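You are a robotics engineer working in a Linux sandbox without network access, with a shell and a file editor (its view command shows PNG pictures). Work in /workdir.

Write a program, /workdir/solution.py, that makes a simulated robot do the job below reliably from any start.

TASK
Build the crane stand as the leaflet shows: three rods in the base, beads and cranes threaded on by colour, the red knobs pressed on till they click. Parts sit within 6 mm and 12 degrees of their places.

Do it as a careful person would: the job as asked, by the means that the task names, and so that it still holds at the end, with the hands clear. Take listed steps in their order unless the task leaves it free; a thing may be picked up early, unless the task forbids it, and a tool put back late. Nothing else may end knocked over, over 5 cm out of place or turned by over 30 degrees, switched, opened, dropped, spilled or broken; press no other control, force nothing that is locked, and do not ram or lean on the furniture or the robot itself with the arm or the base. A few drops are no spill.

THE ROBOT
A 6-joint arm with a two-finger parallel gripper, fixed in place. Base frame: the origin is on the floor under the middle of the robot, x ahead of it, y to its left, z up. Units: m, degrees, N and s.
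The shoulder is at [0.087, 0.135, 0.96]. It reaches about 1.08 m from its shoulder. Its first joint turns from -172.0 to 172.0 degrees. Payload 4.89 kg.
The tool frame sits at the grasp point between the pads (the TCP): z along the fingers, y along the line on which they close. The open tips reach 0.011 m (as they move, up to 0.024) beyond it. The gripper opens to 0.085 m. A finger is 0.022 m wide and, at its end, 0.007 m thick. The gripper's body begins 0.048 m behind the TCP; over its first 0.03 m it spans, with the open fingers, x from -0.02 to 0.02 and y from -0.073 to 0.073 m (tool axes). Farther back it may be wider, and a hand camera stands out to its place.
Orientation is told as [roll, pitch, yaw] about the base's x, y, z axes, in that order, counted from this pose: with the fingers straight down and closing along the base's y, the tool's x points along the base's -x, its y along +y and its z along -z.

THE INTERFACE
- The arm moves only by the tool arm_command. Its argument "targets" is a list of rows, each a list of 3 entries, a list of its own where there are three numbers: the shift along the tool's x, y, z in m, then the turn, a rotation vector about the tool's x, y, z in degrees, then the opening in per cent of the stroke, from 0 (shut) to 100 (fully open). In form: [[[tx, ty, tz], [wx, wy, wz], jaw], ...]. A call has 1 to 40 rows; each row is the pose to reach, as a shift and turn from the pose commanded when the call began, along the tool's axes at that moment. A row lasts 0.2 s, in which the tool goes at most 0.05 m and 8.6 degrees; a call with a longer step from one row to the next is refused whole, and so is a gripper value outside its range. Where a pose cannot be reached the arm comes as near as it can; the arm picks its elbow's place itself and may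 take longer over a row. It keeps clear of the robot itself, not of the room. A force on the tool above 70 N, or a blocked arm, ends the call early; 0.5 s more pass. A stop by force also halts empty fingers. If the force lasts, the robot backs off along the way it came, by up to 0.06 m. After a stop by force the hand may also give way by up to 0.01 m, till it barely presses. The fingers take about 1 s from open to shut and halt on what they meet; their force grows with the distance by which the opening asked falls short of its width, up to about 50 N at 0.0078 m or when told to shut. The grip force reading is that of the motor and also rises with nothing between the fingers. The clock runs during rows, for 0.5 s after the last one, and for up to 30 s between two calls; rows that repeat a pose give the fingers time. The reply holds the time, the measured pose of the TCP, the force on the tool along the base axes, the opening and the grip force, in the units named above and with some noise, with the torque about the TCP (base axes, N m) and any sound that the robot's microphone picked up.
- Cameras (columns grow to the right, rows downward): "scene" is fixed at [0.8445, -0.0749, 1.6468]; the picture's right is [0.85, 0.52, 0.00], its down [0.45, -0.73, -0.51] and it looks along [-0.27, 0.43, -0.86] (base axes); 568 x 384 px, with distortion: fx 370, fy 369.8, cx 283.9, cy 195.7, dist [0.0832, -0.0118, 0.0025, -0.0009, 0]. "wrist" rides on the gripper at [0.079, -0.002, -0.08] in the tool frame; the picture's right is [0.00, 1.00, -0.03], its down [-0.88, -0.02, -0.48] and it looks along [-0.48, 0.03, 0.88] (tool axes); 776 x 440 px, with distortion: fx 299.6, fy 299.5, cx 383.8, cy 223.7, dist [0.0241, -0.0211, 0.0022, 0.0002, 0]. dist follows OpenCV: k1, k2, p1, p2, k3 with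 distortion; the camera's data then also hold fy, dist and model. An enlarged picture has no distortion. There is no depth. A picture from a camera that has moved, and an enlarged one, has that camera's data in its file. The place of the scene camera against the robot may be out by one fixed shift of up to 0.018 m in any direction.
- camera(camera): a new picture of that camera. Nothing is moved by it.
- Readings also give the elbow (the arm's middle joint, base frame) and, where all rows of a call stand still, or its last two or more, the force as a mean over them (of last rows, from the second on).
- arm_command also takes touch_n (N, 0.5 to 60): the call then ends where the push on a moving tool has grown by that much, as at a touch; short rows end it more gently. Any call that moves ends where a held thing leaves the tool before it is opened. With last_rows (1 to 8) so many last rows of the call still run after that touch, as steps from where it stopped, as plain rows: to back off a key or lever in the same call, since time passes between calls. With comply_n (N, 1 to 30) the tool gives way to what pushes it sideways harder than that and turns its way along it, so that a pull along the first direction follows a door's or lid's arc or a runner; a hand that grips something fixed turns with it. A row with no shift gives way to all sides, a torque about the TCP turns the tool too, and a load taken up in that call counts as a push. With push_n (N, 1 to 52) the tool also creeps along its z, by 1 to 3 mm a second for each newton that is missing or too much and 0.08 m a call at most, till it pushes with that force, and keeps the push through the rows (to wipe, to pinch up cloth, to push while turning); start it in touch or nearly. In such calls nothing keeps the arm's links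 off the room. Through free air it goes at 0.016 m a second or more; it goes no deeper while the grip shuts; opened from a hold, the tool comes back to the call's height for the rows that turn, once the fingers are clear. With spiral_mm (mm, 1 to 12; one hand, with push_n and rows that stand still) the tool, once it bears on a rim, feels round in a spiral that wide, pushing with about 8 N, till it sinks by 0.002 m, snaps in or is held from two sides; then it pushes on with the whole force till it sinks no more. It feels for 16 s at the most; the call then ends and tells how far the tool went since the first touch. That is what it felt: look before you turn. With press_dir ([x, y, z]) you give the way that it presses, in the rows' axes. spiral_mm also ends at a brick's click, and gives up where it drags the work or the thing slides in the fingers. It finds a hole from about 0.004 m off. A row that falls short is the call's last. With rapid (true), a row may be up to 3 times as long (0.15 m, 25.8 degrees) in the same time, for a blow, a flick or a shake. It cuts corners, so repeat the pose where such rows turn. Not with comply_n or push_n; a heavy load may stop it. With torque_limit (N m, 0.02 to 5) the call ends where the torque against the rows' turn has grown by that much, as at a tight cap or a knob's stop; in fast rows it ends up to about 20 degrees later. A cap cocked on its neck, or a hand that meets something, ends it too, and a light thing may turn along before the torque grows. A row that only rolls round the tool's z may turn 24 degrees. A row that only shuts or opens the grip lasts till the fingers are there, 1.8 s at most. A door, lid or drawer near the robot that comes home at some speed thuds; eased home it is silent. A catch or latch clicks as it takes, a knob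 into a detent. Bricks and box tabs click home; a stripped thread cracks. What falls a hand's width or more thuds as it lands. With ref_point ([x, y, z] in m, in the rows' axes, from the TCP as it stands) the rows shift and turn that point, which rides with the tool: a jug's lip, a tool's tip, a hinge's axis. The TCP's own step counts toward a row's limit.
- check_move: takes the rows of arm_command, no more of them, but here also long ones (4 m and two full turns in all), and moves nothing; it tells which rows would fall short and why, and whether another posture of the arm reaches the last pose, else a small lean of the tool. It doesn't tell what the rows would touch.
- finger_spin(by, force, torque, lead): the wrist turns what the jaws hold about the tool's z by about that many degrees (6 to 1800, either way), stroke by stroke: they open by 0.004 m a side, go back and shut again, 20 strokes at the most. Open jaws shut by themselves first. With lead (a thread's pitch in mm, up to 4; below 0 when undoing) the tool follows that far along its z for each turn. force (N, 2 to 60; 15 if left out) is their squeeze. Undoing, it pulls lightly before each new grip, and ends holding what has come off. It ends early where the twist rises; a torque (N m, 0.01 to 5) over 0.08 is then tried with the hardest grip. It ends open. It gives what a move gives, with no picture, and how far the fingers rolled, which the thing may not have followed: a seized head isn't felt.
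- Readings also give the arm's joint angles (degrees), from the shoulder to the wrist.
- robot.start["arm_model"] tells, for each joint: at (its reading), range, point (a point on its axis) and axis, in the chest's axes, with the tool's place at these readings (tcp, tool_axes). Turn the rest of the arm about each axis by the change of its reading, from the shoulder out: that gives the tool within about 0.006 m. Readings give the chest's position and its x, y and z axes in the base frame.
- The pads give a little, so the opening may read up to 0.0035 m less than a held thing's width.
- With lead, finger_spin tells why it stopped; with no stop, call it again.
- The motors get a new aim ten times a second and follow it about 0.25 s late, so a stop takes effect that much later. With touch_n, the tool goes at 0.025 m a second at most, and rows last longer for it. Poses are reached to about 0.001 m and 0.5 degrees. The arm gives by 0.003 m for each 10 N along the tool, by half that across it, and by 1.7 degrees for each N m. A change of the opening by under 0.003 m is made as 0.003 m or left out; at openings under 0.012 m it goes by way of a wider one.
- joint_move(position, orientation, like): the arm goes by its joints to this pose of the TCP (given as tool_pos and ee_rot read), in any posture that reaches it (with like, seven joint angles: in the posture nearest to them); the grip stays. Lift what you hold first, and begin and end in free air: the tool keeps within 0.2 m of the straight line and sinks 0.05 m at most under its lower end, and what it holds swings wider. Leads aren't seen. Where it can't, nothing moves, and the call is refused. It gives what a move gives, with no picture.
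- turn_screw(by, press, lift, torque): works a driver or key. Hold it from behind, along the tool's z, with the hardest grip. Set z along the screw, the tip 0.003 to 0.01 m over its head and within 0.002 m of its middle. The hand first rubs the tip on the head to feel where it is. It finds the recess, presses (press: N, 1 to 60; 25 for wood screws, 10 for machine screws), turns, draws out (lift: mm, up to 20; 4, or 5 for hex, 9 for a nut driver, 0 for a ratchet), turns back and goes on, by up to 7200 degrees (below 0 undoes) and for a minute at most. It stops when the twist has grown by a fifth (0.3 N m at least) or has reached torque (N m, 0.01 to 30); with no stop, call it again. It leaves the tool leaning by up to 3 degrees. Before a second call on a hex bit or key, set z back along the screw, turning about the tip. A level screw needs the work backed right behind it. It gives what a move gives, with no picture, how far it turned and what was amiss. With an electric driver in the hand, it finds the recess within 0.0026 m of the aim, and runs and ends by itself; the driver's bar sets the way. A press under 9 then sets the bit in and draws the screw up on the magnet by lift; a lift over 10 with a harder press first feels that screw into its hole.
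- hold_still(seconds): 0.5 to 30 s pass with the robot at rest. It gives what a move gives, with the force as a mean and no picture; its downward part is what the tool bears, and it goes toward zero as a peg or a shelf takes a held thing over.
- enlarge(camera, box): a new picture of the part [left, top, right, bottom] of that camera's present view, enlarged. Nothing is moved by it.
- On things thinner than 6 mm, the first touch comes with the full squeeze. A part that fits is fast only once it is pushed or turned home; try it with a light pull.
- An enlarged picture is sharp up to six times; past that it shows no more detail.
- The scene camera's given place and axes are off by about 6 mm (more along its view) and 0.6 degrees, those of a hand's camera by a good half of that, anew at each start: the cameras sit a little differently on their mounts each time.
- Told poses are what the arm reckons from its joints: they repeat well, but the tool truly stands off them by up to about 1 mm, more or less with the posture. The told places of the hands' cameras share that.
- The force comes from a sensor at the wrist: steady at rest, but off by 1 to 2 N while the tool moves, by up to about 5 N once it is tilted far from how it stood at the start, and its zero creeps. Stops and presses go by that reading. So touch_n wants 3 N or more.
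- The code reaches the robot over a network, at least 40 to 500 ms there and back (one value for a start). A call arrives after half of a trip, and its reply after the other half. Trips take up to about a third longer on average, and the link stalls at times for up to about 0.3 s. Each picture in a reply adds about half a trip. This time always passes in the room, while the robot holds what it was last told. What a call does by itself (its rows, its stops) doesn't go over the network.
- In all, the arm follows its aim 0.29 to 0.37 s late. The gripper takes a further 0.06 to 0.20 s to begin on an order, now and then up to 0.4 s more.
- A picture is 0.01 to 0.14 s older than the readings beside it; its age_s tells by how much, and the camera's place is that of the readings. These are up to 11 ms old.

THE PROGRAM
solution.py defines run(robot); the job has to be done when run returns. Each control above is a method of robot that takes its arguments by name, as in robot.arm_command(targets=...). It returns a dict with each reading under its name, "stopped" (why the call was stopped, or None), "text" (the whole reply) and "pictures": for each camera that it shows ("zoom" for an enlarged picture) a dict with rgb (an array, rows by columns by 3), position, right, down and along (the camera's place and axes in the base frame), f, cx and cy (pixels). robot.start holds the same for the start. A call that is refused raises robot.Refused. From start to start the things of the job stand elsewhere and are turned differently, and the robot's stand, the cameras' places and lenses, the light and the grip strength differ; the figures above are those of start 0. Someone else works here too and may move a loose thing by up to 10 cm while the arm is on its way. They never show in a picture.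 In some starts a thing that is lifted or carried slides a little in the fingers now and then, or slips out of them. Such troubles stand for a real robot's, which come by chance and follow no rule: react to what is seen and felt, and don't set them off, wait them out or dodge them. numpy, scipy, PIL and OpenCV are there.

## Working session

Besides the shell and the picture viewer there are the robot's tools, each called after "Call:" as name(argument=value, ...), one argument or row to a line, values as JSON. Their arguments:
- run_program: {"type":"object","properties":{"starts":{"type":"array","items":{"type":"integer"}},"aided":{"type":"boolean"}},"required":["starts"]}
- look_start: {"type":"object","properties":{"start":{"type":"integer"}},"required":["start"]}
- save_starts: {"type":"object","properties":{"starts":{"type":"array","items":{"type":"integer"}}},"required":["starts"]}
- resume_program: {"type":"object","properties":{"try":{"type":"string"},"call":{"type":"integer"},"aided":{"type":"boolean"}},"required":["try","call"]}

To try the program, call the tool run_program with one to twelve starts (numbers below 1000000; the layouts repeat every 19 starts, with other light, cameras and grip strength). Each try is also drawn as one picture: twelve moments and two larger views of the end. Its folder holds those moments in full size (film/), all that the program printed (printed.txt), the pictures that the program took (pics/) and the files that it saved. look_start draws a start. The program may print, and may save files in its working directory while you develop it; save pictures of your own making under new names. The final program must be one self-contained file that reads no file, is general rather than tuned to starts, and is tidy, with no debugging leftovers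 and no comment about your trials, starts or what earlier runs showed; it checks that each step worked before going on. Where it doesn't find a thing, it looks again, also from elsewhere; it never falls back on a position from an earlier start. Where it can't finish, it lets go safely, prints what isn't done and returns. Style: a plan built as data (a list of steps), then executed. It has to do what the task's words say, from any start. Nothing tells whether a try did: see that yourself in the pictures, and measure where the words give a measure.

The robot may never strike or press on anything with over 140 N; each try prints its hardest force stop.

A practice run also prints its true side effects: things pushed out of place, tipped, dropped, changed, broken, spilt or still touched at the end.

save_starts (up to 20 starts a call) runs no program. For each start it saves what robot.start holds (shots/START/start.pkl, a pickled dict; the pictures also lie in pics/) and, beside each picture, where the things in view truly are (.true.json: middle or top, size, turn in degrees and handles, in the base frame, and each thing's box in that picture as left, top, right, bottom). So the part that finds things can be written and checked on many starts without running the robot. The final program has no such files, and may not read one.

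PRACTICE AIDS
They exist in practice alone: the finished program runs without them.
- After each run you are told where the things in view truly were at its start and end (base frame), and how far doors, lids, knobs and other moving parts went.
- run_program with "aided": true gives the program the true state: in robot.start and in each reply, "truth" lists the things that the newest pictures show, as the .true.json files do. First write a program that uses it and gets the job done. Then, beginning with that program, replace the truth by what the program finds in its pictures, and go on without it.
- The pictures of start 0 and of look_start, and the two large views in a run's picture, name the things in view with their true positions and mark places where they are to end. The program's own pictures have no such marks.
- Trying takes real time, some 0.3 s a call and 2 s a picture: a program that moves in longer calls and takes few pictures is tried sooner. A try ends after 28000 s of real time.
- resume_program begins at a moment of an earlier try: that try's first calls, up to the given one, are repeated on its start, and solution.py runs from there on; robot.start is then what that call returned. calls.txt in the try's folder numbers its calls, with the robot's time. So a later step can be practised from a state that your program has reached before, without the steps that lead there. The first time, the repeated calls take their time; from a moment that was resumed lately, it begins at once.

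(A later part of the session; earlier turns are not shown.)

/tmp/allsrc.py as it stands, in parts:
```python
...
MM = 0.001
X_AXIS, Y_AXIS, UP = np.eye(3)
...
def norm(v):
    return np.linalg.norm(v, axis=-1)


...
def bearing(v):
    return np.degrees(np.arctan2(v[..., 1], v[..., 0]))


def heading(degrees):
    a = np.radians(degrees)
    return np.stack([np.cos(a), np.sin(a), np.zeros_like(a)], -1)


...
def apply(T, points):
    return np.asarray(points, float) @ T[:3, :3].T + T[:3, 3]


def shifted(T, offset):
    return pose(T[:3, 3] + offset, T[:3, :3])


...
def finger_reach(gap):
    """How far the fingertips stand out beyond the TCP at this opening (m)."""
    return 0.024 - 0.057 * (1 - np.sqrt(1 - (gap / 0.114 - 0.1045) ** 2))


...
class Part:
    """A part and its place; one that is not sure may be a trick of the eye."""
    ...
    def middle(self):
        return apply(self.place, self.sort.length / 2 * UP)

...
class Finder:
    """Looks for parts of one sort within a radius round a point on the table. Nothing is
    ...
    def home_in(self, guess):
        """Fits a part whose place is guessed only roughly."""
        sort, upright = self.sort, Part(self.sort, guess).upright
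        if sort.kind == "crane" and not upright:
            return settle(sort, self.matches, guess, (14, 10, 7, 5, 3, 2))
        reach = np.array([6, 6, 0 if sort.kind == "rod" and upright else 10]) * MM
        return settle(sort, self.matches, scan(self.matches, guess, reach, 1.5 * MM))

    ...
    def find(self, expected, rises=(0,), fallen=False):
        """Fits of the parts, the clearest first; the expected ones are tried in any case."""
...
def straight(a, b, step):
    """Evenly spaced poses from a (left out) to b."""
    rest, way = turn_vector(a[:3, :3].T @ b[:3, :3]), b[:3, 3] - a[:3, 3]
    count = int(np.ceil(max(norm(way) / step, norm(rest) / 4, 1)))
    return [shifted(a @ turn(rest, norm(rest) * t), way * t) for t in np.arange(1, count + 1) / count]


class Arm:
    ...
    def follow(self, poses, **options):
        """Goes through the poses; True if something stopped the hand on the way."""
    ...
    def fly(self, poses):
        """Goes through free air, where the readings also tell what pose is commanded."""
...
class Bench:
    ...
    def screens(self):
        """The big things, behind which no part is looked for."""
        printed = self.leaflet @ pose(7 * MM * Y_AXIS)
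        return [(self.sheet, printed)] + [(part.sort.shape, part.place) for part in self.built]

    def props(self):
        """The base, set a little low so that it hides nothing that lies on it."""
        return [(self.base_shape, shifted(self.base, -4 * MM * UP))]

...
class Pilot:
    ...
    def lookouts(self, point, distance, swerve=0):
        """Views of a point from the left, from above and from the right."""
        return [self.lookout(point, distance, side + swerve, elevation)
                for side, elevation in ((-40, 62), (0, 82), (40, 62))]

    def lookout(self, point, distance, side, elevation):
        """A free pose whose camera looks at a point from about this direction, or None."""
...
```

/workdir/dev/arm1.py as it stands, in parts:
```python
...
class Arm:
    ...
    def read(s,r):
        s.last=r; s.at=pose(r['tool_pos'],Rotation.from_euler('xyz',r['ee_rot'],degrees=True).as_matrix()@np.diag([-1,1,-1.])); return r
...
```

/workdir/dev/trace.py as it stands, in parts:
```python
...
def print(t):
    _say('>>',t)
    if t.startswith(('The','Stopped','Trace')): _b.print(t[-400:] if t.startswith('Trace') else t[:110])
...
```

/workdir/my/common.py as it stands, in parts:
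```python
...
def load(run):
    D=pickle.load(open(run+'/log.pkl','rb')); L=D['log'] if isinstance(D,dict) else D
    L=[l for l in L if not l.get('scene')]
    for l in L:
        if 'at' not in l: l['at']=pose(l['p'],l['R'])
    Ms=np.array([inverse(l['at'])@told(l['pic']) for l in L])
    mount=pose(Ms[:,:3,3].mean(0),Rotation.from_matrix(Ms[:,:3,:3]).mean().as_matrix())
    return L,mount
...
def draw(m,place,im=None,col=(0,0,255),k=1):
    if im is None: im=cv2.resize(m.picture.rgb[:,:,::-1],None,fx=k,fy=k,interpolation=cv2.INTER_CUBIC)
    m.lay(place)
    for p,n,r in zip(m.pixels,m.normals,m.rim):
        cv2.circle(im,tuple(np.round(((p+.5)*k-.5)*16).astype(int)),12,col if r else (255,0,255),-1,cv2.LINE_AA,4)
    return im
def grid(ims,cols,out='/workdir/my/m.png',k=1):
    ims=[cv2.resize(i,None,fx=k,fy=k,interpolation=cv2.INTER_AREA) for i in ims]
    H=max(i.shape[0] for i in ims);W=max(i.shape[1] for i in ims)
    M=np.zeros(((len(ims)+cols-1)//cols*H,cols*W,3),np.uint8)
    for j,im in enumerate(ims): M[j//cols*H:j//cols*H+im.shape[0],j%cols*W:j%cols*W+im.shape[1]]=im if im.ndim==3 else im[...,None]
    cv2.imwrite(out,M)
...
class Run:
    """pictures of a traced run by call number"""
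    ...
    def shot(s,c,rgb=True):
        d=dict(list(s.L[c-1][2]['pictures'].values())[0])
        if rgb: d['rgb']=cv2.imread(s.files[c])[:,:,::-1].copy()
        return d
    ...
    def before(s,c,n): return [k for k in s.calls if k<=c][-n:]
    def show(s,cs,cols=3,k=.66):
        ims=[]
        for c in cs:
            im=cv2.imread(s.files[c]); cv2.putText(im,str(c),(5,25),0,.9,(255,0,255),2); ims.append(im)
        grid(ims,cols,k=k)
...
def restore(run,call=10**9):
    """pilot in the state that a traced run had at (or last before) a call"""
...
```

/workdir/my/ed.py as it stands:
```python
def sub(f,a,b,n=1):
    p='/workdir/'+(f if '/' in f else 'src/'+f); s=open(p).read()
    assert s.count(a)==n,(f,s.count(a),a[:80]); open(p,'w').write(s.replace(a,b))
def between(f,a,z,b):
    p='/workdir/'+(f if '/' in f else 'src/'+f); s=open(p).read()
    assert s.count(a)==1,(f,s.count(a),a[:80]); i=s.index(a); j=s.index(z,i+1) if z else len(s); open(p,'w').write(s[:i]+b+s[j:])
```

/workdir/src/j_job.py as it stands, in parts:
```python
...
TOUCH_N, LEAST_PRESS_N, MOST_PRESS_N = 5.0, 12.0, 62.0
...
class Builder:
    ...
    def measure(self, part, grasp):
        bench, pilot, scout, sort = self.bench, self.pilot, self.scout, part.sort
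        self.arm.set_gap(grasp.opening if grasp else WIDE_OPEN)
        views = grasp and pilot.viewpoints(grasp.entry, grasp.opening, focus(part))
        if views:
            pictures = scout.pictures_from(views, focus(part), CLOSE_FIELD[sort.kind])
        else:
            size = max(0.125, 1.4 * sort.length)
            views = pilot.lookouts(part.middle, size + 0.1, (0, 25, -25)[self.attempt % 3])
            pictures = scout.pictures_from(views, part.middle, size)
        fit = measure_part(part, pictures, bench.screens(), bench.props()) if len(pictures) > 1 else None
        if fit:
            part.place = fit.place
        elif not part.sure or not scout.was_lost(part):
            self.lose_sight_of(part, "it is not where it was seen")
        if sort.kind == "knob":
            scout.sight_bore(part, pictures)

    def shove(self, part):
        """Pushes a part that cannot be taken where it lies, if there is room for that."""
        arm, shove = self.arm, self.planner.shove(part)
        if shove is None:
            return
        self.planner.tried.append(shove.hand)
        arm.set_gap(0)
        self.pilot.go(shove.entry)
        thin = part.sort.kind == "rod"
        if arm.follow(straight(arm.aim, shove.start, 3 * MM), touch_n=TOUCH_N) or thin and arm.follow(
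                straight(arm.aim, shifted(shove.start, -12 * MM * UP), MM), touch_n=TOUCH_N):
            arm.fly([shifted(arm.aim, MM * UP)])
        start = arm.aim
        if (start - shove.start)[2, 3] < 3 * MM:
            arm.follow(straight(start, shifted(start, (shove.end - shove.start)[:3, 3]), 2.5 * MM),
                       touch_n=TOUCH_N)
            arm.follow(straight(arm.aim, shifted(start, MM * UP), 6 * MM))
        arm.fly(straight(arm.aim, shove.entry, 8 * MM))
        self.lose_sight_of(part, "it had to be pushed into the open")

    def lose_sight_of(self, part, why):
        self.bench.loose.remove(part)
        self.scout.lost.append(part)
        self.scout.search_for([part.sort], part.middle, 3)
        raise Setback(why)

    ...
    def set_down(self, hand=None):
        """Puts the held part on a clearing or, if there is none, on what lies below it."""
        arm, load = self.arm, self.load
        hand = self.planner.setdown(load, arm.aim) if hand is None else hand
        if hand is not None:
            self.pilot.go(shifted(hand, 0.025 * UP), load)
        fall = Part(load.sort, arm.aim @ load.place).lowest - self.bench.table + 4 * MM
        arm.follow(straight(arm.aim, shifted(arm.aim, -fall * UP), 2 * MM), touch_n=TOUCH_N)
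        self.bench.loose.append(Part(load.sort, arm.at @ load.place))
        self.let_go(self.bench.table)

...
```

```bash
cd /workdir && cat src/e_parts.py; cat my/t6.py my/mkresume.py my/common.py
```

```text
# ---------------------------------------------------------------- finding parts

GOOD_FIT, FAIR_FIT, CLEAR_EVIDENCE = 0.55, 0.4, 95
# A part's patch of colour: its height, its size and how far its middle may lie from the
# part's (mm), and the least share of it that has to show.
PATCHES = {"rod": (3, 30, 36, 0.02), "bead": (10, 5, 3, 0.15), "knob": (10, 5, 3, 0.15),
           "crane": (19, 14, 12, 0.2), "ring": (12, 9, 0, 0.2), "peg": (6, 1.5, 0, 0.2)}


def leans_of(kind, shape):
    """The ways in which a part may lie, the straightest first; a rod may lean on something."""
    if kind == "crane":
        downs = np.unique(np.round(ConvexHull(shape.vertices).equations[:, :3], 3), axis=0)
        return [pose(axes=swing(down, -UP)) for down in downs[np.argsort(downs[:, 2])]]
    angles = {"rod": (91, 99, 85, 77, 69), "bead": (90,), "knob": (90,)}
    return [turn(Y_AXIS, angle) for angle in angles.get(kind, ())]


class Sort:
    """One sort of part: its shape, its colour and the ways in which it can rest."""

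    def __init__(self, kind, scale, colour=None):
        self.kind, self.scale, self.name = kind, scale, f"{colour} {kind}" if colour else kind
        self.hue = {"rod": BRASS_HUE, "knob": CRANE_HUES["red"]}.get(kind, CRANE_HUES.get(colour))
        self.shape = Shape(crane_mesh() if kind == "crane" else lathe(PROFILES[kind]), scale)
        self.length, self.width = LENGTH[kind] * MM * scale, GRIP_WIDTH[kind] * MM * scale
        self.skin = self.shape.surface(3 * MM)
        yaws = np.array([turn(UP, yaw) for yaw in range(0, 360, {"crane": 10, "rod": 2}.get(kind, 30))])
        self.rests = [yaws @ self.rested(lean) for lean in leans_of(kind, self.shape)]
        self.end_over_end = pose(self.length * UP) @ turn(X_AXIS, 180)

    def rested(self, lean):
        """The part over the origin: a rod with its middle there, others with their underside."""
        middle, lowest = apply(lean, self.skin).mean(0), apply(lean, self.shape.vertices)[:, 2].min()
        return shifted(lean, -np.r_[middle[:2], middle[2] - 3 * MM if self.kind == "rod" else lowest])

    def looks(self, picture, near):
        """How much each pixel looks like such a part, 0 to 1."""
        if self.kind in ("crane", "knob"):
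            return picture.likeness(self.hue)
        window = min(int(4 * self.width * picture.pixels_per_metre(near)) | 3, 151)
        if self.kind == "rod":
            warmth = np.log(picture.smooth + 8) @ np.float32([0.5, 0.5, -1])
            disc = cv2.getStructuringElement(cv2.MORPH_ELLIPSE, (window, window))
            return ramp(cv2.morphologyEx(warmth, cv2.MORPH_TOPHAT, disc), 0.1, 0.42)
        around = cv2.medianBlur(np.ascontiguousarray(picture.rgb), window) / picture.cast
        red, green, blue = cv2.split(np.log((picture.smooth + 8) / (around + 8)))
        warmer = (red + green) / 2 - blue
        if self.kind == "bead":
            return (ramp(np.abs(blue) + np.maximum(-warmer, 0), 0.07, 0.3) * ramp(green, -0.7, -0.4)
                    * ramp(picture.hsv[1], 0.42, 0.3))
        return ramp(red, 0.05, 0.3) * ramp(warmer, 0.06, 0.26)


@dataclass(eq=False)
class Part:
    """A part and its place; one that is not sure may be a trick of the eye."""
    sort: Sort
    place: np.ndarray
    sure: bool = True

    @property
    def middle(self):
        return apply(self.place, self.sort.length / 2 * UP)

    @property
    def lowest(self):
        return apply(self.place, self.sort.shape.vertices)[:, 2].min()

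    @property
    def upright(self):
        return self.place[2, 2] > 0.98

    def lookalikes(self):
        """The places in which the part would look much the same."""
        sort = self.sort
        if sort.kind == "rod" and not self.upright:
            return [self.place @ way @ pose(slide * MM * UP) for way in (pose(), sort.end_over_end)
                    for slide in range(-18, 19, 6)]
        if sort.kind == "knob":
            ways = [pose(), *np.split(sort.rests[0], 2)[0]]
            return [pose(self.middle, way[:3, :3]) @ pose(-sort.length / 2 * UP) for way in ways]
        return [self.place] + [self.place @ turn(UP, 180)] * (sort.kind == "crane")


def without_ridges(votes, reach):
    """A map in which spots stay, while lines and areas that run on for this many cells fade."""
    steps = np.round(reach * heading(np.arange(0.0, 180, 15))[:, :2])
    ridges = [np.minimum(ndimage.shift(votes, s, order=0), ndimage.shift(votes, -s, order=0))
              for s in steps]
    return votes - 0.8 * np.max(ridges, 0)


def apparent_area(picture, clouds):
    pixels = picture.project(clouds)
    pixels -= pixels.mean(1, keepdims=True)
    return np.sqrt(np.abs(np.linalg.det(pixels.transpose(0, 2, 1) @ pixels)))


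def settle(sort, matches, guess, reaches=(5, 3, 2, 2)):
    """Fits a part near a guessed place; an upright one is taken to stand nearly straight."""
    shift_sd, turn_sd = 6 * MM, (6, 6, 10)
    if Part(sort, guess).upright:
        turn_sd = {"crane": (2, 2, 10), "rod": (1, 1, 0)}.get(sort.kind, (0.1, 0.1, 0))
        shift_sd = np.multiply(shift_sd, (1, 1, sort.kind != "rod"))
    return refine(matches, guess, shift_sd, turn_sd, reaches, pose(Part(sort, guess).middle))


class Finder:
    """Looks for parts of one sort within a radius round a point on the table. Nothing is
    sought where screens (shape, place) cover the pictures; props may hide some of a part."""

    def __init__(self, sort, pictures, centre, radius, screens, props):
        self.sort, self.centre, self.radius = sort, centre, radius
        self.pictures = [picture.coarse(centre, 1.3) for picture in pictures]
        self.matches = [Match(sort.shape, p, sort.hue, screens + props) for p in self.pictures]
        self.looks = [sort.looks(picture, centre) for picture in self.pictures]
        for (image, picture), screen in itertools.product(zip(self.looks, self.pictures), screens):
            image[picture.silhouette(*screen) > 0] = 0

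    def lit(self, points, images=None):
        """How far the pictures that show each point agree that it looks like the part."""
        values, seen = seen_from_above(self.pictures, images or self.looks, points)
        return ((np.sqrt(np.abs(values)) * seen).sum(0) / np.maximum(seen.sum(0), 2)) ** 2

    def standing_guesses(self):
        """Likely places of standing rods and beads, told by their shafts and their bores."""
        sort, step = self.sort, 1.5 * MM
        grid = level_grid(self.centre, self.radius, step)
        if sort.kind == "rod":
            wide = [cv2.dilate(image, np.ones((3, 3))) for image in self.looks]
            votes = np.mean([self.lit(grid + share * sort.length * UP, wide)
                             for share in np.linspace(0.15, 0.95, 7)], 0)
            return [[pose(grid[at])] for at in peaks(votes, 12 * MM / step, 0.25, 8)]
        if sort.kind == "bead":
            bores = [picture.dark_spots(self.centre, 9 * MM) for picture in self.pictures]
            rises = np.arange(-12, 10, 3.5) * MM
            votes = [self.lit(grid + (sort.length + rise) * UP, bores) for rise in rises]
            return [[pose(grid[at] + rises[np.argmax(votes, 0)[at]] * UP)]
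                    for at in peaks(np.max(votes, 0), 14 * MM / step, 0.08, 20)]
        return []

    def resting_guesses(self, rises, fallen):
        """Groups of likely places of parts, told by patches of their colour on these levels."""
        sort, big = self.sort, self.sort.kind in ("rod", "crane")
        if sort.kind == "rod" and not fallen:
            return
        step = (4 if sort.kind == "crane" else 1.5) * MM
        grid = level_grid(self.centre, self.radius, step) + np.reshape(rises, (-1, 1, 1, 1)) * UP
        height, blur, stray, floor = PATCHES[sort.kind]
        lit = self.lit(grid + height * MM * UP).astype(np.float32)
        votes = [cv2.GaussianBlur(level, (0, 0), blur * MM / step) for level in lit]
        best, levels = np.max(votes, 0), np.argmax(votes, 0)
        if sort.kind != "rod":
            best = without_ridges(best, 4.5 * blur * MM / step)
        for at in peaks(best, 3 * blur * MM / step, floor, 8 if big else 16):
            peak = grid[levels[at]][at]
            near = (norm((grid - peak)[..., :2]) <= stray * MM) * (lit + 0.01)
            likeliest = np.argsort(-near, axis=None)[:min(120, np.count_nonzero(near))]
            leans = sort.rests if fallen else sort.rests[:5 * big]
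            yield [pose(peak)] * (not big) + [
                self.best_filled(half, grid.reshape(-1, 3)[likeliest])
                for rests in leans for half in np.split(rests, 2)]

    def best_filled(self, rests, spots):
        """The rest and spot at which the part's colour fills most of its shape."""
        skin = self.sort.skin[::len(self.sort.skin) // 50 + 1]
        clouds = np.einsum("nij,kj->nki", rests[:, :3, :3], skin) + rests[:, None, :3, 3]
        fill = self.lit(clouds[:, None] + spots[:, None]).mean(-1)
        fill *= sum(apparent_area(p, clouds + spots[0]) for p in self.pictures)[:, None] ** 0.25
        which, spot = np.unravel_index(np.argmax(fill), fill.shape)
        return shifted(rests[which], spots[spot])

    def home_in(self, guess):
        """Fits a part whose place is guessed only roughly."""
        sort, upright = self.sort, Part(self.sort, guess).upright
        if sort.kind == "crane" and not upright:
            return settle(sort, self.matches, guess, (14, 10, 7, 5, 3, 2))
        reach = np.array([6, 6, 0 if sort.kind == "rod" and upright else 10]) * MM
        return settle(sort, self.matches, scan(self.matches, guess, reach, 1.5 * MM))

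    def tell_apart(self, place, matches):
        """The clearest fit, by edges and colour, among the places that look like this one."""
        sort = self.sort
        axis = np.linspace(0.02, 0.98, 28)[:, None] * sort.length * UP
        return max((settle(sort, matches, way) for way in Part(sort, place).lookalikes()),
                   key=lambda fit: fit.evidence + 600 * self.lit(apply(fit.place, axis)).mean() * (sort.kind == "rod"))

    def find(self, expected, rises=(0,), fallen=False):
        """Fits of the parts, the clearest first; the expected ones are tried in any case."""
        sort, fits, distinct = self.sort, [], []
        for group in itertools.chain(([part.place] for part in expected), self.standing_guesses(),
                                     self.resting_guesses(rises, fallen)):
            fit = max(map(self.home_in, group), key=lambda fit: fit.evidence)
            if fit.score > FAIR_FIT and fallen:
                fit = self.tell_apart(fit.place, self.matches)
            fill = self.lit(apply(fit.place, sort.skin)).mean()
            if fit.score > GOOD_FIT and (sort.kind != "bead" or fill > 0.25):
                fits.append(fit)
        for fit in sorted(fits, key=lambda fit: -fit.evidence):
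            if not any(overlap(Part(sort, fit.place), Part(sort, other.place)) for other in distinct):
                distinct.append(fit)
        return distinct


def overlap(a, b):
    """Whether two sightings are too close together to be two parts; rods may cross."""
    offset = (b.middle - a.middle) @ a.place[:3, :3]
    crossed = a.sort.kind == "rod" and abs(a.place[:3, 2] @ b.place[:3, 2]) < 0.9
    return (abs(offset[2]) < 0.8 * a.sort.length and not crossed
            and norm(offset[:2]) < max(0.9 * a.sort.width, 9 * MM))


def measure_part(part, pictures, screens, props):
    """The exact fit of a part that is expected in these close pictures, or None."""
    sort, foot = part.sort, np.r_[part.middle[:2], part.lowest]
    finder = Finder(sort, pictures, foot, 0.06 if sort.kind == "crane" else 0.03, screens, props)
    fits = [fit for fit in finder.find([part], fallen=not part.upright or sort.kind == "knob")
            if norm(Part(sort, fit.place).middle - part.middle) < max(0.016, sort.length / 6)]
    if not fits:
        return None
    sharp = [Match(sort.shape, p.coarse(part.middle, 3.5), sort.hue, screens + props) for p in pictures]
    fit = reconcile(sharp, finder.tell_apart(fits[0].place, sharp))
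    if sort.kind == "rod" and part.upright:
        to_tip = pose(sort.length * UP)
        tip = measure_tip(fit.place @ to_tip, 14, pictures, (2 * MM, 2 * MM, 12 * MM))
        fit = Fit(tip.place @ inverse(to_tip), tip.score, tip.worst)
    if sort.kind == "knob" and fit.place[:3, 2] @ part.place[:3, 2] < -0.5:
        fit.place = fit.place @ sort.end_over_end
    return fit if fit.worst > FAIR_FIT else None


def find_bore(knob, picture):
    """Turns a knob end over end if the end in view calls for it; False if no end is in view."""
    facing = unit(picture.eye - knob.middle) @ knob.place[:3, 2]
    face = knob.place @ pose((facing > 0) * knob.sort.length * UP)
    bore, rim = (apply(face, radius * MM * heading(np.arange(0.0, 360, 20))) for radius in (1.4, 4.8))
    red = sample(picture.likeness(knob.sort.hue, printed=True), picture.project(rim))
    if abs(facing) < 0.58 or (red * picture.shows(rim)).mean() < 0.6:
        return False
    bore, rim = (sample(picture.smooth[..., 0], picture.project(ring)) for ring in (bore, rim))
    if (np.percentile(bore, 20) < 0.75 * np.median(rim)) == (facing > 0):
        knob.place = knob.place @ knob.sort.end_over_end
    return True


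def measure_tip(guess, length_mm, pictures, reach):
    """The fit of a rod's upper end."""
    return measure_shape(Shape(rod_end_mesh(length_mm)), BRASS_HUE, guess, pictures, reach)


def measure_shape(shape, hue, guess, pictures, reach):
    """The fit of a shape whose place is known within a box, and its orientation nearly."""
    rough, sharp = ([Match(shape, picture.coarse(guess[:3, 3], detail), hue) for picture in pictures]
                    for detail in (1.6, 4))
    return reconcile(sharp, refine(sharp, scan(rough, guess, reach, 0.7 * MM),
                                   np.minimum(reach, 2 * MM) / 2, (0.5, 0.5, 0), (4, 3, 2)))


def fit_held_rod(rod, picture):
    """The fit of a held rod's foot, which may have swung along the pads (x)."""
    foot, at = Shape(rod_foot_mesh(), rod.sort.scale), rod.place[:3, 3]
    rough, sharp = ([Match(foot, picture.coarse(at, detail), BRASS_HUE)] for detail in (2, 8))
    guess = scan(rough, rod.place, np.array([25, 1.5, 0]) * MM, 0.5 * MM)
    return refine(sharp, guess, np.array([2, 2, 15]) * MM, 0, (5, 3, 2, 2),
                  pose(at, swing(UP, at - picture.eye)))


def fit_held_piece(piece, picture):
    """The fit of a short held part, which may have slid along its axis (z) or spun about it."""
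    sort, spin = piece.sort, 4 * (piece.sort.kind == "crane")
    rough, sharp = ([Match(sort.shape, picture.coarse(piece.middle, detail), sort.hue)]
                    for detail in (1.6, 4))

    def fitted(guess):
        for matches in (rough, sharp):
            fit = refine(matches, guess, np.array([0.05, 0.05, 0.3]) * MM, (0.1, 0.1, spin), (4, 3, 2))
            guess = fit.place
        return fit

    kept = fitted(piece.place)
    slid = max((fitted(scan(rough, piece.place @ turn(UP, twist), (0, 0, 14 * MM), MM))
                for twist in {-5 * spin, 0, 5 * spin}), key=lambda fit: fit.score)
    return slid if slid.score > kept.score + 0.08 else kept


def fit_in_hand(load, picture):
    """The place of a held part in the tool frame. One picture tells little of a distance,
    so the part is moved along the line of sight only if it has clearly slid."""
    axis, is_rod = load.place[:3, 2], load.sort.kind == "rod"
    frame = pose(gripped_point(load)) @ turn(Y_AXIS, np.degrees(np.arctan2(axis[0], axis[2])))
    picture, held = picture.in_frame(picture.hand @ frame), inverse(frame) @ load.place
    fit = (fit_held_rod if is_rod else fit_held_piece)(Part(load.sort, held), picture)
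    if fit.score < FAIR_FIT:
        return load.place
    ray, shift = unit(apply(fit.place, 0.015 * UP) - picture.eye), (fit.place - held)[:3, 3]
    slid = norm(np.cross(shift, ray)) > 1.5 * MM or norm(shift) > 9 * MM
    place = frame @ (fit.place if slid else shifted(fit.place, -(shift @ ray) * ray))
    return swung_to(load, place[:3, 3]) if is_rod else place


def gripped_point(load):
    """The point of a held part's axis that lies between the pads."""
    end, axis = load.place[:3, 3], load.place[:3, 2]
    return end + axis * ((0.016 * UP - end) @ axis)


def swung_to(rod, foot):
    """The place of a held rod once its foot is known to be at this point."""
    return pose(foot, swing(rod.place[:3, 2], gripped_point(rod) - foot) @ rod.place[:3, :3])


from common import *
R=Run('025_start1007'); o=[]
for c in (7,28,49,67,85,106,124,145,187,208,229,250,268,289,311):
    B=restore('025_start1007',c).bench; p=[p for p in B.loose if p.sort.kind=='rod'][0]
    f=measure_part(p,R(*R.before(c,3)),B.screens(),B.props()); t=(.789,.531,.743) if c<130 else (.734,.579,.743)
    o.append('%d '%c+('None' if f is None else '%.2f %s l%d b%d'%(f.score,((Part(p.sort,f.place).middle-t)*1000).round(),angle_between(f.place[:3,2],UP),bearing(f.place[:3,2]))))
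print(' | '.join(o))
"""mkresume.py RUN CALL NSTEPS: solution.py goes on from a traced state"""
from common import *
import base64,re,zlib
run,call,n=sys.argv[1],int(sys.argv[2]),int(sys.argv[3]); d='/workdir/runs/'+run
S=pickle.load(open(d+'/states.pkl','rb')); R=Run(d); st=dict(R.start); st.pop('truth',None)
st['pictures']={'wrist':dict(st['pictures']['wrist'],rgb=np.zeros_like(st['pictures']['wrist']['rgb']))}
cols=eval(re.search(r'colours (.*)',open(d+'/trace.txt').read())[1]); k=max(k for k in S if k<=call); print('state of',k)
blob=base64.b64encode(zlib.compress(pickle.dumps((st,S[k],cols,R.cast)))).decode()
os.system('/workdir/build.sh')
open('/workdir/solution.py','a').write(f'''
def _run(robot):
    import base64,zlib
    robot.start,(base,scale,leaflet,loose,stacks,clear,extent,mount,aim,gap),cols,cast=_pickle.loads(zlib.decompress(base64.b64decode("{blob}")))
    arm=Arm(robot); eye=Eye(robot,arm); eye.mount,eye.cast=mount,cast; arm.note(robot.hold_still(seconds=.5)); arm.aim=arm.at; arm.opening=min(arm.gap,.085); B=Bench(base,scale,leaflet)
    _pickle.dump((mount,cast),open('cal.pkl','wb')); _say('colours',cols); _say('base score',scale)
    f=lambda ps:[Part(B.sorts[n],p,s) for n,p,s in ps]
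    B.loose,B.stacks,B.clearings,B.extent=f(loose),[f(x) for x in stacks],clear,extent
    b=Builder(Pilot(arm,eye,B)); plan=make_plan(cols); i=[i for i,s in enumerate(plan) if s.action=='put'][len(B.built)]
    for s in plan[i:i+{n}]: b.do(s)
    print('The steps are done')
''')
import glob,pickle,json,time,sys
_src=''.join(open(f).read() for f in sorted(glob.glob('/workdir/src/*.py')))
open('/tmp/allsrc.py','w').write(_src)
exec(compile(_src,'/tmp/allsrc.py','exec'))
np.set_printoptions(precision=2,suppress=True,linewidth=160)
def told(w): return pose(w['position'],Rotation.from_matrix(np.array([w['right'],w['down'],w['along']]).T).as_matrix())
def load(run):
    D=pickle.load(open(run+'/log.pkl','rb')); L=D['log'] if isinstance(D,dict) else D
    L=[l for l in L if not l.get('scene')]
    for l in L:
        if 'at' not in l: l['at']=pose(l['p'],l['R'])
    Ms=np.array([inverse(l['at'])@told(l['pic']) for l in L])
    mount=pose(Ms[:,:3,3].mean(0),Rotation.from_matrix(Ms[:,:3,:3]).mean().as_matrix())
    return L,mount
def mk(l,mount,true):
    hand=told(l['pic'])@inverse(mount); return Picture(l['pic'],hand@true,hand,l['gap'])
def draw(m,place,im=None,col=(0,0,255),k=1):
    if im is None: im=cv2.resize(m.picture.rgb[:,:,::-1],None,fx=k,fy=k,interpolation=cv2.INTER_CUBIC)
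    m.lay(place)
    for p,n,r in zip(m.pixels,m.normals,m.rim):
        cv2.circle(im,tuple(np.round(((p+.5)*k-.5)*16).astype(int)),12,col if r else (255,0,255),-1,cv2.LINE_AA,4)
    return im
def grid(ims,cols,out='/workdir/my/m.png',k=1):
    ims=[cv2.resize(i,None,fx=k,fy=k,interpolation=cv2.INTER_AREA) for i in ims]
    H=max(i.shape[0] for i in ims);W=max(i.shape[1] for i in ims)
    M=np.zeros(((len(ims)+cols-1)//cols*H,cols*W,3),np.uint8)
    for j,im in enumerate(ims): M[j//cols*H:j//cols*H+im.shape[0],j%cols*W:j%cols*W+im.shape[1]]=im if im.ndim==3 else im[...,None]
    cv2.imwrite(out,M)
def truth(n): return json.load(open(f'/workdir/shots/{n%19}/pics/000_scene.true.json'))['things']
import os
def calibrated(run):
    L,mount=load(run); N={l['name']:l for l in L}
    f='/tmp/cal_'+run.strip('/').split('_')[-1]+'.pkl'
    if not os.path.exists(f):
        P=[Picture(N[n]['pic'],mount,np.eye(4),N[n]['gap'] if N[n]['gap']>0.002 else -0.0013) for n in(('pads_open','pads_shut') if 'pads_open' in N else ('open','f20'))]
        pl=fit_pads(P).place
        pickle.dump((inverse(pl)@mount,colour_cast(P[0],pl)),open(f,'wb'))
    true,cast=pickle.load(open(f,'rb'))
    def mk(l):
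        hand=told(l['pic'])@inverse(mount); return Picture(l['pic'],hand@true,hand,l['gap'],cast)
    return lambda *names:[mk(l) for l in L if l['name'] in names or (names[0].endswith('*') and l['name'].startswith(names[0][:-1]))]

class Run:
    """pictures of a traced run by call number"""
    def __init__(s,run):
        s.dir=run if '/' in run else glob.glob('/workdir/runs/'+run+'*')[0]
        s.start,s.L=pickle.load(open(s.dir+'/calls.pkl','rb'))
        files=[f for f in sorted(glob.glob(s.dir+'/pics/*.png'),key=lambda f:int(os.path.basename(f).split('_')[0])) if not os.path.basename(f).startswith('000_')]
        s.calls=[i+1 for i,(n,k,e) in enumerate(s.L) if e['pictures']]
        s.files=dict(zip(s.calls,files)); s.state={}
        class R: pass
        r=R(); r.start=s.start; arm=Arm(r); s.eye=Eye(r,arm); s.arm=arm
        for i,(n,k,e) in enumerate(s.L):
            if 'tool_pos' in e: arm.note(e)
            s.state[i+1]=(arm.at,arm.gap)
        Ms=np.array([inverse(s.state[c][0])@told(s.shot(c,False)) for c in s.calls])
        s.told=pose(Ms[:,:3,3].mean(0),Rotation.from_matrix(Ms[:,:3,:3]).mean().as_matrix())
        if os.path.exists(s.dir+'/cal.pkl'):
            s.eye.mount,s.eye.cast=s.mount,s.cast=pickle.load(open(s.dir+'/cal.pkl','rb')); return
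        first=[c for c in s.calls if s.L[c-1][0]=='camera'][0]
        cal=[c for c in s.calls if c<first][-2:]
        P=[Picture(s.shot(c),s.eye.told_mounts[0],pose(),s.state[c][1]) for c in cal]
        pl=fit_pads(P).place; s.mount=inverse(pl)@s.eye.told_mounts[0]; s.cast=colour_cast(P[-1],pl)
        s.eye.mount,s.eye.cast=s.mount,s.cast
    def shot(s,c,rgb=True):
        d=dict(list(s.L[c-1][2]['pictures'].values())[0])
        if rgb: d['rgb']=cv2.imread(s.files[c])[:,:,::-1].copy()
        return d
    def __call__(s,*cs):
        out=[]
        for c in cs:
            d=s.shot(c); hand=told(d)@inverse(s.told); out.append(Picture(d,hand@s.mount,hand,s.state[c][1],s.cast))
        return out
    def before(s,c,n): return [k for k in s.calls if k<=c][-n:]
    def show(s,cs,cols=3,k=.66):
        ims=[]
        for c in cs:
            im=cv2.imread(s.files[c]); cv2.putText(im,str(c),(5,25),0,.9,(255,0,255),2); ims.append(im)
        grid(ims,cols,k=k)
def mock(n):
    """pilot on the true layout n (leaflet placed as in a surveyed layout)"""
    S=pickle.load(open('/tmp/surv.pkl','rb')); st=pickle.load(open(f'/workdir/shots/{n}/start.pkl','rb'))
    class R: start=st
    arm=Arm(R); eye=Eye(R,arm); T=truth(n); tb=[t for t in T if 'base' in t['name']][0]
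    base=pose([*tb['centre'][:2],tb['foot_top_z'][1]])@turn(UP,tb['yaw'])
    if base[:3,1]@base[:3,3]<0: base=base@turn(UP,180)
    b0,_,_,l0=S.get(n,S[0])
    if b0[:3,0]@l0[:3,0]<0: b0=b0@turn(UP,180)
    bench=Bench(base,tb['size'][0]/.3,l0 if n in S else base@inverse(b0)@l0)
    bench.extent=np.vstack([bench.extent]+[t['centre'] for t in T])
    return Pilot(arm,eye,bench),T
def build(bench,upto=6):
    for post in range(3):
        for nm in ['rod','bead','red crane','bead','blue crane','knob'][:upto]:
            s=bench.sorts[nm]; bench.stacks[post].append(Part(s,pose(bench.seat(s,post),bench.base[:3,:3])))
def truth_of(n):
    d=f'/workdir/shots/{n}/pics/'; T=json.load(open(d+'000_scene.true.json'))['things']
    for t in json.load(open(d+'000_wrist.true.json'))['things']:
        if not any(t['name']==u['name'] and norm(np.subtract(t['centre'],u['centre']))<.004 for u in T): T.append(t)
    return T
def bench_of(R):
    """bench as surveyed in a traced run (cached)"""
    f='/tmp/bench_'+os.path.basename(R.dir)+'.pkl'
    if not os.path.exists(f):
        cs=[c for c in R.calls if R.L[c-1][0]=='camera'][:6]; P=R(*cs)
        centre=R.arm.kinematics.hub*(1,1,0)+0.72*unit((P[2].eye-R.arm.kinematics.hub)*(1,1,0))
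        centre[2]=rough_level(P[:-1],centre)+11*MM; b=find_base(P[:-1],centre,0.45)
        exec(_src[_src.index('def leaning_plane'):_src.index('def find_leaflet')].replace('< 30','< 15'),globals())
        l=find_leaflet(P,b.place[2,3]-BASE_SIZE[2]*MM)
        pickle.dump((b.place@turn(UP,0 if b.place[:3,0]@l[:3,0]>0 else 180),b.scale,l),open(f,'wb'))
    return Bench(*pickle.load(open(f,'rb')))
def registers(R):
    """(call, centre) of the searches of a traced run"""
    import re
    f=R.dir+'/trace.txt'
    return [(int(m[1]),np.array(m[2].split(),float)) for m in re.finditer(r'\[(\d+) \d+s\] register \[(.*?)\]',open(f).read())]

def hand_cases(kind):
    for c in pickle.load(open('/tmp/hand.pkl','rb')):
        if c['name'].split()[-1]==kind:
            c['P']=[Picture(dict(d,rgb=cv2.imread(f)[:,:,::-1].copy()),cam,pose(),gap,cast) for f,d,cam,gap,cast in c['pics']]
            w=c['name'].split(); c['sort']=Sort(w[-1],c['scale'],w[0] if len(w)>1 else None); yield c

def fallen_sets(pattern='019_*'):
    import re
    for d in sorted(glob.glob('/workdir/runs/'+pattern)):
        R=Run(d); bench=bench_of(R)
        for m in re.finditer(r'\[(\d+) \d+s\] register \[(.*?)\]',open(d+'/trace.txt').read()):
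            if ',' in m[2]: yield os.path.basename(d),bench,R(*R.before(int(m[1]),3)),np.array(eval(m[2]))
        if '018_' in d: yield os.path.basename(d),bench,R(*R.calls[-3:]),bench.on_mat(bench.base[:3,3])

def restore(run,call=10**9):
    """pilot in the state that a traced run had at (or last before) a call"""
    d=glob.glob('/workdir/runs/'+run)[0]; S=pickle.load(open(d+'/states.pkl','rb')); st=pickle.load(open(d+'/calls.pkl','rb'))[0]
    base,scale,leaflet,loose,stacks,clear,extent,mount,aim,gap=S[max(k for k in S if k<=call)]
    class R: start=st
    arm=Arm(R); eye=Eye(R,arm); eye.mount=mount; arm.aim=arm.at=aim; arm.gap=gap; B=Bench(base,scale,leaflet)
    f=lambda ps:[Part(B.sorts[n],p,s) for n,p,s in ps]
    B.loose,B.stacks,B.clearings,B.extent=f(loose),[f(x) for x in stacks],clear,extent
    return Pilot(arm,eye,B)
```

```bash
cd /workdir/my && export OMP_NUM_THREADS=1 && ls ../runs | tail -4 && python - <<'E'
import pickle
a=pickle.load(open('/workdir/runs/023_start1007/calls.pkl','rb')); b=pickle.load(open('/workdir/runs/025_start1007/calls.pkl','rb'))
pickle.dump((a[0],b[1]),open('/workdir/runs/025_start1007/calls.pkl','wb'))
E
time python t6.py
```

```text
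024_start6
024_start7
024_start8
025_start1007
7 None | 28 None | 49 None | 67 None | 85 None | 106 None | 124 None | 145 None | 187 None | 208 None | 229 None | 250 None | 268 None | 289 None | 311 None
real	0m43.533s
user	0m41.598s
sys	0m2.914s
```

```bash
cd /workdir/my && export OMP_NUM_THREADS=1 && head -30 ../runs/025_start1007/trace.txt | cut -c1-170; ls ../runs/025_start1007/pics | head -8; python - <<'E'
from common import *
R=Run('025_start1007')
print(R.calls[:12], len(R.calls), len(R.files), list(R.files.items())[:3])
R.show(R.before(7,3)+R.before(28,3))
E
```

```text
[1 1s] colours ['red', 'yellow', 'blue', 'purple', 'orange', 'green']
[1 1s] base score 1.0528364469667082
[1 1s] STEP put the rod (right)
[7 5s]   measure rod score 0.77/0.66 at [843.63 483.22 746.58] lean 86.6 yaw 100.3 moved [-0.56 -0.51  1.55]
[7 6s] >>  shove rod [ 19.92 227.06 -15.42] lean 24 by [-38.65 -52.26   0.  ]
[11 6s]     ! stopped in row 12: the force on the tool changed by as much as was ask None [-0.8 -0.1  0.3] [845.2 462.8 766.3]
[22 10s] register [0.79 0.53 0.75] rod0 bea6 kno3 red1 ora1 yel1 gre1 blu1 pur1
[22 16s] register [0.79 0.53 0.75] rod1* bea6 kno3 red1 ora1 yel1 gre1 blu1 pur1
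[22 16s] >> put the rod (right): it had to be pushed into the open
[28 20s]   measure rod score 0.80/0.78 at [846.25 481.91 749.86] lean 91.7 yaw -32.7 moved [ 2.86 -0.61 -0.99]
[28 22s] >>  shove rod [ 22.37 229.3  -18.73] lean 24 by [ 51.58 -39.55   0.  ]
[32 22s]     ! stopped in row 9: the force on the tool changed by as much as was aske None [-0.5  0.   1.3] [833.9 474.1 769.1]
[43 25s] register [0.79 0.53 0.75] rod0 bea6 kno3 red1 ora1 yel1 gre1 blu1 pur1
[43 30s] register [0.79 0.53 0.75] rod1* bea6 kno3 red1 ora1 yel1 gre1 blu1 pur1
[43 30s] >> put the rod (right): it had to be pushed into the open
[49 33s]   measure rod score 0.76/0.59 at [844.67 483.26 746.03] lean 90.4 yaw -113.4 moved [ 0.14 -0.18 -0.72]
[49 35s] >>  shove rod [ 20.26 229.18 -20.96] lean 24 by [-24.85 -60.06   0.  ]
[52 35s]     ! stopped in row 34: the force on the tool changed by as much as was ask None [-2.  -0.8  0.8] [853.7 464.9 774.8]
[61 38s] register [0.79 0.53 0.75] rod0 bea6 kno3 red1 ora1 yel1 gre1 blu1 pur1
[61 45s] register [0.79 0.53 0.75] rod1* bea6 kno3 red1 ora1 yel1 gre1 blu1 pur1
[61 45s] >> put the rod (right): it had to be pushed into the open
[67 49s]   measure rod score 0.66/0.62 at [845.4  483.96 745.06] lean 94.0 yaw -42.8 moved [ 1.05  1.52 -4.83]
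[67 51s] >>  shove rod [ 20.4  230.19 -26.51] lean 24 by [-39.55 -51.58   0.  ]
[70 51s]     ! stopped in row 17: the force on the tool changed by as much as was ask None [-1.4 -0.4  0.1] [854.3 458.9 769.2]
[79 55s] register [0.79 0.53 0.75] rod0 bea6 kno3 red1 ora1 yel1 gre1 blu1 pur1
[79 61s] register [0.79 0.53 0.75] rod1* bea6 kno3 red1 ora1 yel1 gre1 blu1 pur1
[79 61s] >> put the rod (right): it had to be pushed into the open
[85 65s]   measure rod score 0.55/0.51 at [847.91 477.71 752.2 ] lean 95.3 yaw -100.9 moved [ 4.84 -4.04  0.62]
[85 67s] >>  shove rod [ 26.75 228.94 -21.03] lean 0 by [-34.77  -3.97   0.  ]
[89 67s]     ! stopped in row 6: the force on the tool changed by as much as was aske None [ 0.3 -0.6 -0.4] [846.1 454.2 764. ]
114_zoom.json
114_zoom.png
117_zoom.json
117_zoom.png
120_zoom.json
120_zoom.png
122_zoom.json
122_zoom.png
[3, 5, 7, 18, 20, 22, 24, 26, 28, 39, 41, 43] 96 96 [(3, '/workdir/runs/025_start1007/pics/114_zoom.png'), (5, '/workdir/runs/025_start1007/pics/117_zoom.png'), (7, '/workdir/runs/025_start1007/pics/120_zoom.png')]
```

View /workdir/my/m.png

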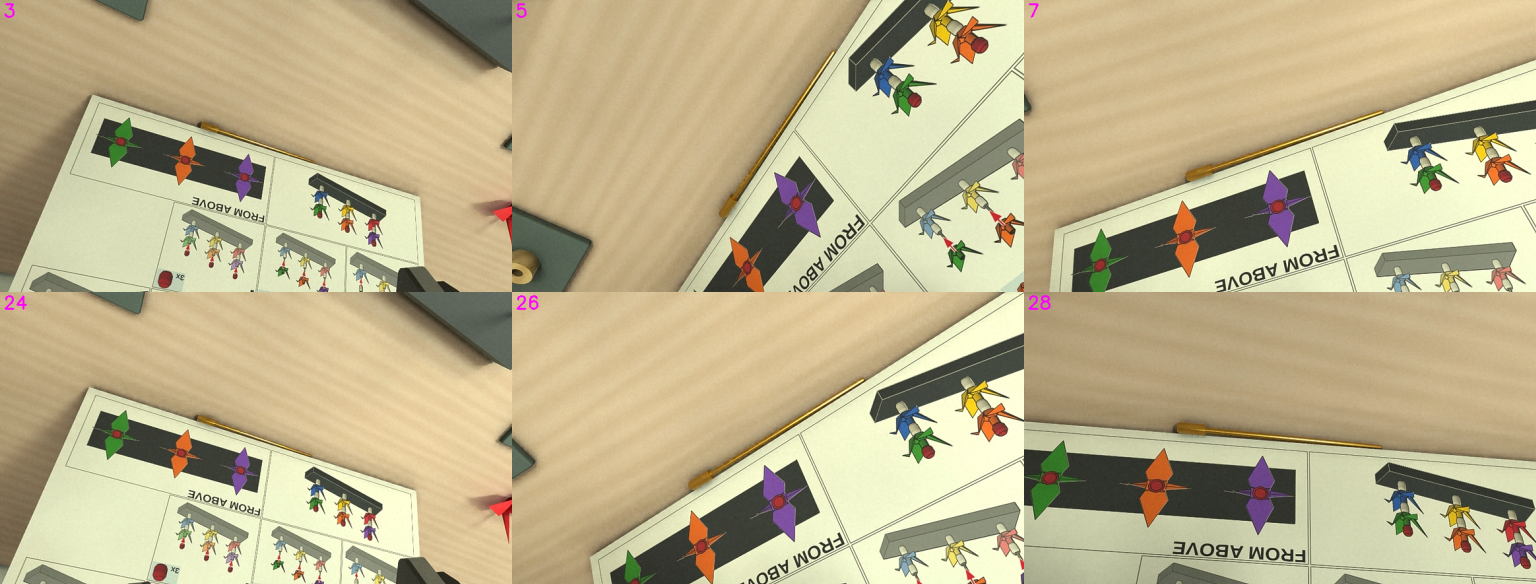

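```bash
cd /workdir/my && export OMP_NUM_THREADS=1 && ls ../runs/025_start1007 | head; python - <<'E'
from common import *
R=Run('025_start1007'); c=7
B=restore('025_start1007',c).bench; p=[p for p in B.loose if p.sort.kind=='rod'][0]
print(p.middle,p.lowest,B.table,R.cast, (R.mount-R.told)[:3,3]*1000)
P=R(*R.before(c,3))
F=Finder(p.sort,P,np.r_[p.middle[:2],p.lowest],0.03,B.screens(),B.props())
f=F.home_in(p.place); print(f.score,f.worst,f.evidence)
for g in F.find([p],fallen=True): print(g.score,g.worst,Part(p.sort,g.place).middle)
grid([draw(m,p.place,k=2) for m in F.matches]+[cv2.resize((l*255).astype(np.uint8),None,fx=2,fy=2) for l in F.looks],3,k=.5)
E
```

```text
cal.pkl
calls.pkl
calls.txt
film
film.png
ov_007_m_rod.jpg
ov_022_reg.jpg
ov_028_m_rod.jpg
ov_043_reg.jpg
ov_049_m_rod.jpg
[0.79 0.53 0.75] 0.7443606866314407 0.7384251986624685 [1.01 1.03 0.96] [ 0.95 -2.38 -0.19]
0.09215378 0.08336224 -221.0336
```

View /workdir/my/m.png

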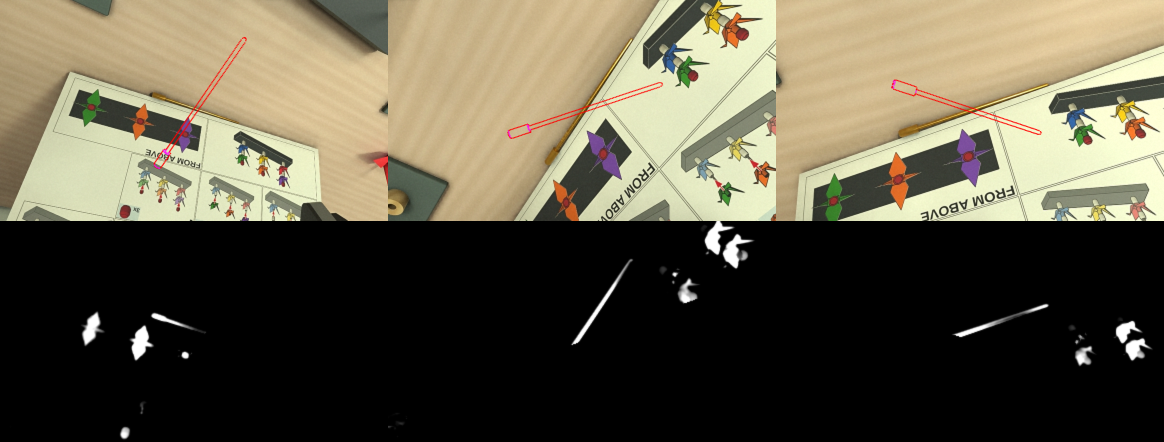

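```bash
cd /workdir/my && export OMP_NUM_THREADS=1 && ls ../runs/025_start1007/pics/*.png | wc -l; python - <<'E'
from common import *
R=Run('025_start1007')
fs=sorted(glob.glob(R.dir+'/pics/*.json'),key=lambda f:int(os.path.basename(f).split('_')[0]))
fs=[f for f in fs if 'true' not in f]
J=[json.load(open(f)) for f in fs]; print(J[0].keys())
for c in R.calls[:5]:
    p=R.shot(c,False)['position']; d=[norm(np.subtract(j['position'],p)) for j in J]; print(c,os.path.basename(fs[np.argmin(d)]),min(d))
E
```

```text
97
dict_keys(['position', 'right', 'down', 'along', 'f', 'cx', 'cy', 'age_s'])
3 117_zoom.json 0.0
5 120_zoom.json 0.0
7 122_zoom.json 0.0
18 135_zoom.json 0.0
20 138_zoom.json 0.0
```

```bash
cd /workdir/my && export OMP_NUM_THREADS=1 && python - <<'E'
s=open('common.py').read()
s=s.replace("s.files=dict(zip(s.calls,files))","s.files=dict(zip(s.calls,files[-len(s.calls):]))")
open('common.py','w').write(s)
s=open('mkresume.py').read()
print(open('/workdir/dev/trace.py').read()[-1500:])
E
time python t6.py
```

```text
f _(s,st,post,*a):
    r=yield; _say('  lower',r,a[0],'drop %.1f'%(st.drop*1000),'vs seat',((s.arm.at@s.load.place)[:3,3]-s.bench.seat(s.load.sort,post))*1000,'F',s.arm.force,'q',s.arm.kinematics.solve(s.arm.at)[0][0].round())
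_STATES={}
def _dump(s):
    B=s.bench; f=lambda ps:[(p.sort.name,p.place,p.sure) for p in ps]
    _STATES[_N[0]]=(B.base,B.scale,B.leaflet,f(B.loose),[f(x) for x in B.stacks],B.clearings,B.extent,s.pilot.eye.mount,s.arm.aim,s.arm.gap)
    _pickle.dump(_STATES,open('states.pkl','wb'))
@_h(Builder,'choose')
def _(s,*a):
    _dump(s); yield
@_h(Scout,'register')
def _(s,*a,**k):
    yield; _dump(s)
class _Robot:
    def __init__(s,r): s.r=r; s.start=r.start; s.Refused=r.Refused
    def __getattr__(s,name):
        def call(**k):
            _N[0]+=1; r=getattr(s.r,name)(**k)
            e={a:b for a,b in r.items() if a not in('pictures','text')}
            e['pictures']={c:{a:b for a,b in p.items() if a!='rgb'} for c,p in r.get('pictures',{}).items()}
            _LOG.append((name,k,e))
            if r.get('stopped') or r.get('heard'): _say('    !',(r.get('stopped') or '')[:70],r.get('heard'),np.array(r.get('force')),np.array(r.get('tool_pos'))*1000)
            return r
        return call
_run=run
def run(robot):
    try: _run(_Robot(robot))
    except Exception: print(_tb.format_exc())
    _say('END real %.0f s'%(_time.time()-_T0),_LOG[-1][2].get('clock'))
    if type(robot).__name__!='Replay': _pickle.dump((robot.start,_LOG),open('calls.pkl','wb'))

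7 0.76 [-2. -0.  7.] l87 b139 | 28 0.79 [ 2. -1.  5.] l91 b139 | 49 0.76 [-0.  0.  3.] l90 b139 | 67 0.67 [ 1.  1. -2.] l93 b139 | 85 0.64 [-0.  0. -1.] l93 b139 | 106 0.74 [-0.  0.  2.] l90 b139 | 124 0.61 [ 4. -1. -4.] l89 b140 | 145 0.68 [ 53. -45.  -1.] l94 b139 | 187 0.60 [ 8. -6. -2.] l88 b141 | 208 0.68 [ 3. -4.  1.] l92 b140 | 229 0.61 [ 2. -1.  0.] l91 b140 | 250 0.67 [ 7. -3. -6.] l95 b138 | 268 0.70 [ 4. -4.  1.] l92 b140 | 289 0.78 [ 5. -3.  0.] l91 b140 | 311 0.58 [ 14. -10.  -2.] l89 b142
real	0m49.693s
user	0m48.135s
sys	0m2.518s
```

```bash
cd /workdir/my && export OMP_NUM_THREADS=1 && cat ed.py && python - <<'E'
from ed import *
sub('j_job','''            views = pilot.lookouts(part.middle, size + 0.1, (0, 25, -25)[self.attempt % 3])
''','''            views = pilot.lookouts(part.middle, size + 0.1, (0, 25, -25)[self.attempt % 3])
            if sort.kind == "rod":
                views.append(pilot.lookout(part.middle, size + 0.1, 0, 42))
''')
between('j_job','''        thin = part.sort.kind == "rod"
''','''        arm.fly(straight(arm.aim, shove.entry, 8 * MM))
''','''        is_rod = part.sort.kind == "rod"
        if (arm.follow(straight(arm.aim, shove.start, 3 * MM), touch_n=TOUCH_N)
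                or is_rod and self.feel(-12 * MM * UP, MM)):
            arm.fly([shifted(arm.aim, MM * UP)])
        start = arm.aim
        if (start - shove.start)[2, 3] < 3 * MM:
            to_foot = part.place[:3, 3] - apply(start, finger_reach(0) * UP)
            for way in heading(bearing(part.place[:3, 2]) + np.array([90, 0])) if is_rod else ():
                self.feel(np.clip(to_foot @ way, -7 * MM, 7 * MM) * way, 1.5 * MM)
            self.feel((shove.end - shove.start)[:3, 3], 2.5 * MM)
            arm.follow(straight(arm.aim, shifted(start, MM * UP), 6 * MM))
''')
sub('j_job','''    def lose_sight_of(self, part, why):''','''    def feel(self, way, step):
        """Moves slowly by this much at the most; True at a touch."""
        arm = self.arm
        return arm.follow(straight(arm.aim, shifted(arm.aim, way), step), touch_n=TOUCH_N)

    def lose_sight_of(self, part, why):''')
sub('j_job','''        arm.follow(straight(arm.aim, shifted(arm.aim, -fall * UP), 2 * MM), touch_n=TOUCH_N)
''','''        self.feel(-fall * UP, 2 * MM)
''')
E
sed -n '/def shove/,/def lose_sight/p' ../src/j_job.py; sed -i 's/_pickle.dump((robot.start,_LOG)/_pickle.dump((_R.start,_LOG)/; s/try: _run(_Robot(robot))/_R=_Robot(robot)\n    try: _run(_R)/' ../dev/trace.py; python mkresume.py 023_start1007 91 1
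```

```text
def sub(f,a,b,n=1):
    p='/workdir/'+(f if '/' in f else 'src/'+f); s=open(p).read()
    assert s.count(a)==n,(f,s.count(a),a[:80]); open(p,'w').write(s.replace(a,b))
def between(f,a,z,b):
    p='/workdir/'+(f if '/' in f else 'src/'+f); s=open(p).read()
    assert s.count(a)==1,(f,s.count(a),a[:80]); i=s.index(a); j=s.index(z,i+1) if z else len(s); open(p,'w').write(s[:i]+b+s[j:])
    def shove(self, part):
        """Pushes a part that cannot be taken where it lies, if there is room for that."""
        arm, shove = self.arm, self.planner.shove(part)
        if shove is None:
            return
        self.planner.tried.append(shove.hand)
        arm.set_gap(0)
        self.pilot.go(shove.entry)
        thin = part.sort.kind == "rod"
        if arm.follow(straight(arm.aim, shove.start, 3 * MM), touch_n=TOUCH_N) or thin and arm.follow(
                straight(arm.aim, shifted(shove.start, -12 * MM * UP), MM), touch_n=TOUCH_N):
            arm.fly([shifted(arm.aim, MM * UP)])
        start = arm.aim
        if (start - shove.start)[2, 3] < 3 * MM:
            arm.follow(straight(start, shifted(start, (shove.end - shove.start)[:3, 3]), 2.5 * MM),
                       touch_n=TOUCH_N)
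            arm.follow(straight(arm.aim, shifted(start, MM * UP), 6 * MM))
        arm.fly(straight(arm.aim, shove.entry, 8 * MM))
        self.lose_sight_of(part, "it had to be pushed into the open")

    def lose_sight_of(self, part, why):
2490 solution.py
state of 91Traceback (most recent call last):
  File "<stdin>", line 2, in <module>
  File "/workdir/my/ed.py", line 2, in sub
    p='/workdir/'+(f if '/' in f else 'src/'+f); s=open(p).read()
                                                   ~~~~^^^
FileNotFoundError: [Errno 2] No such file or directory: '/workdir/src/j_job'
```

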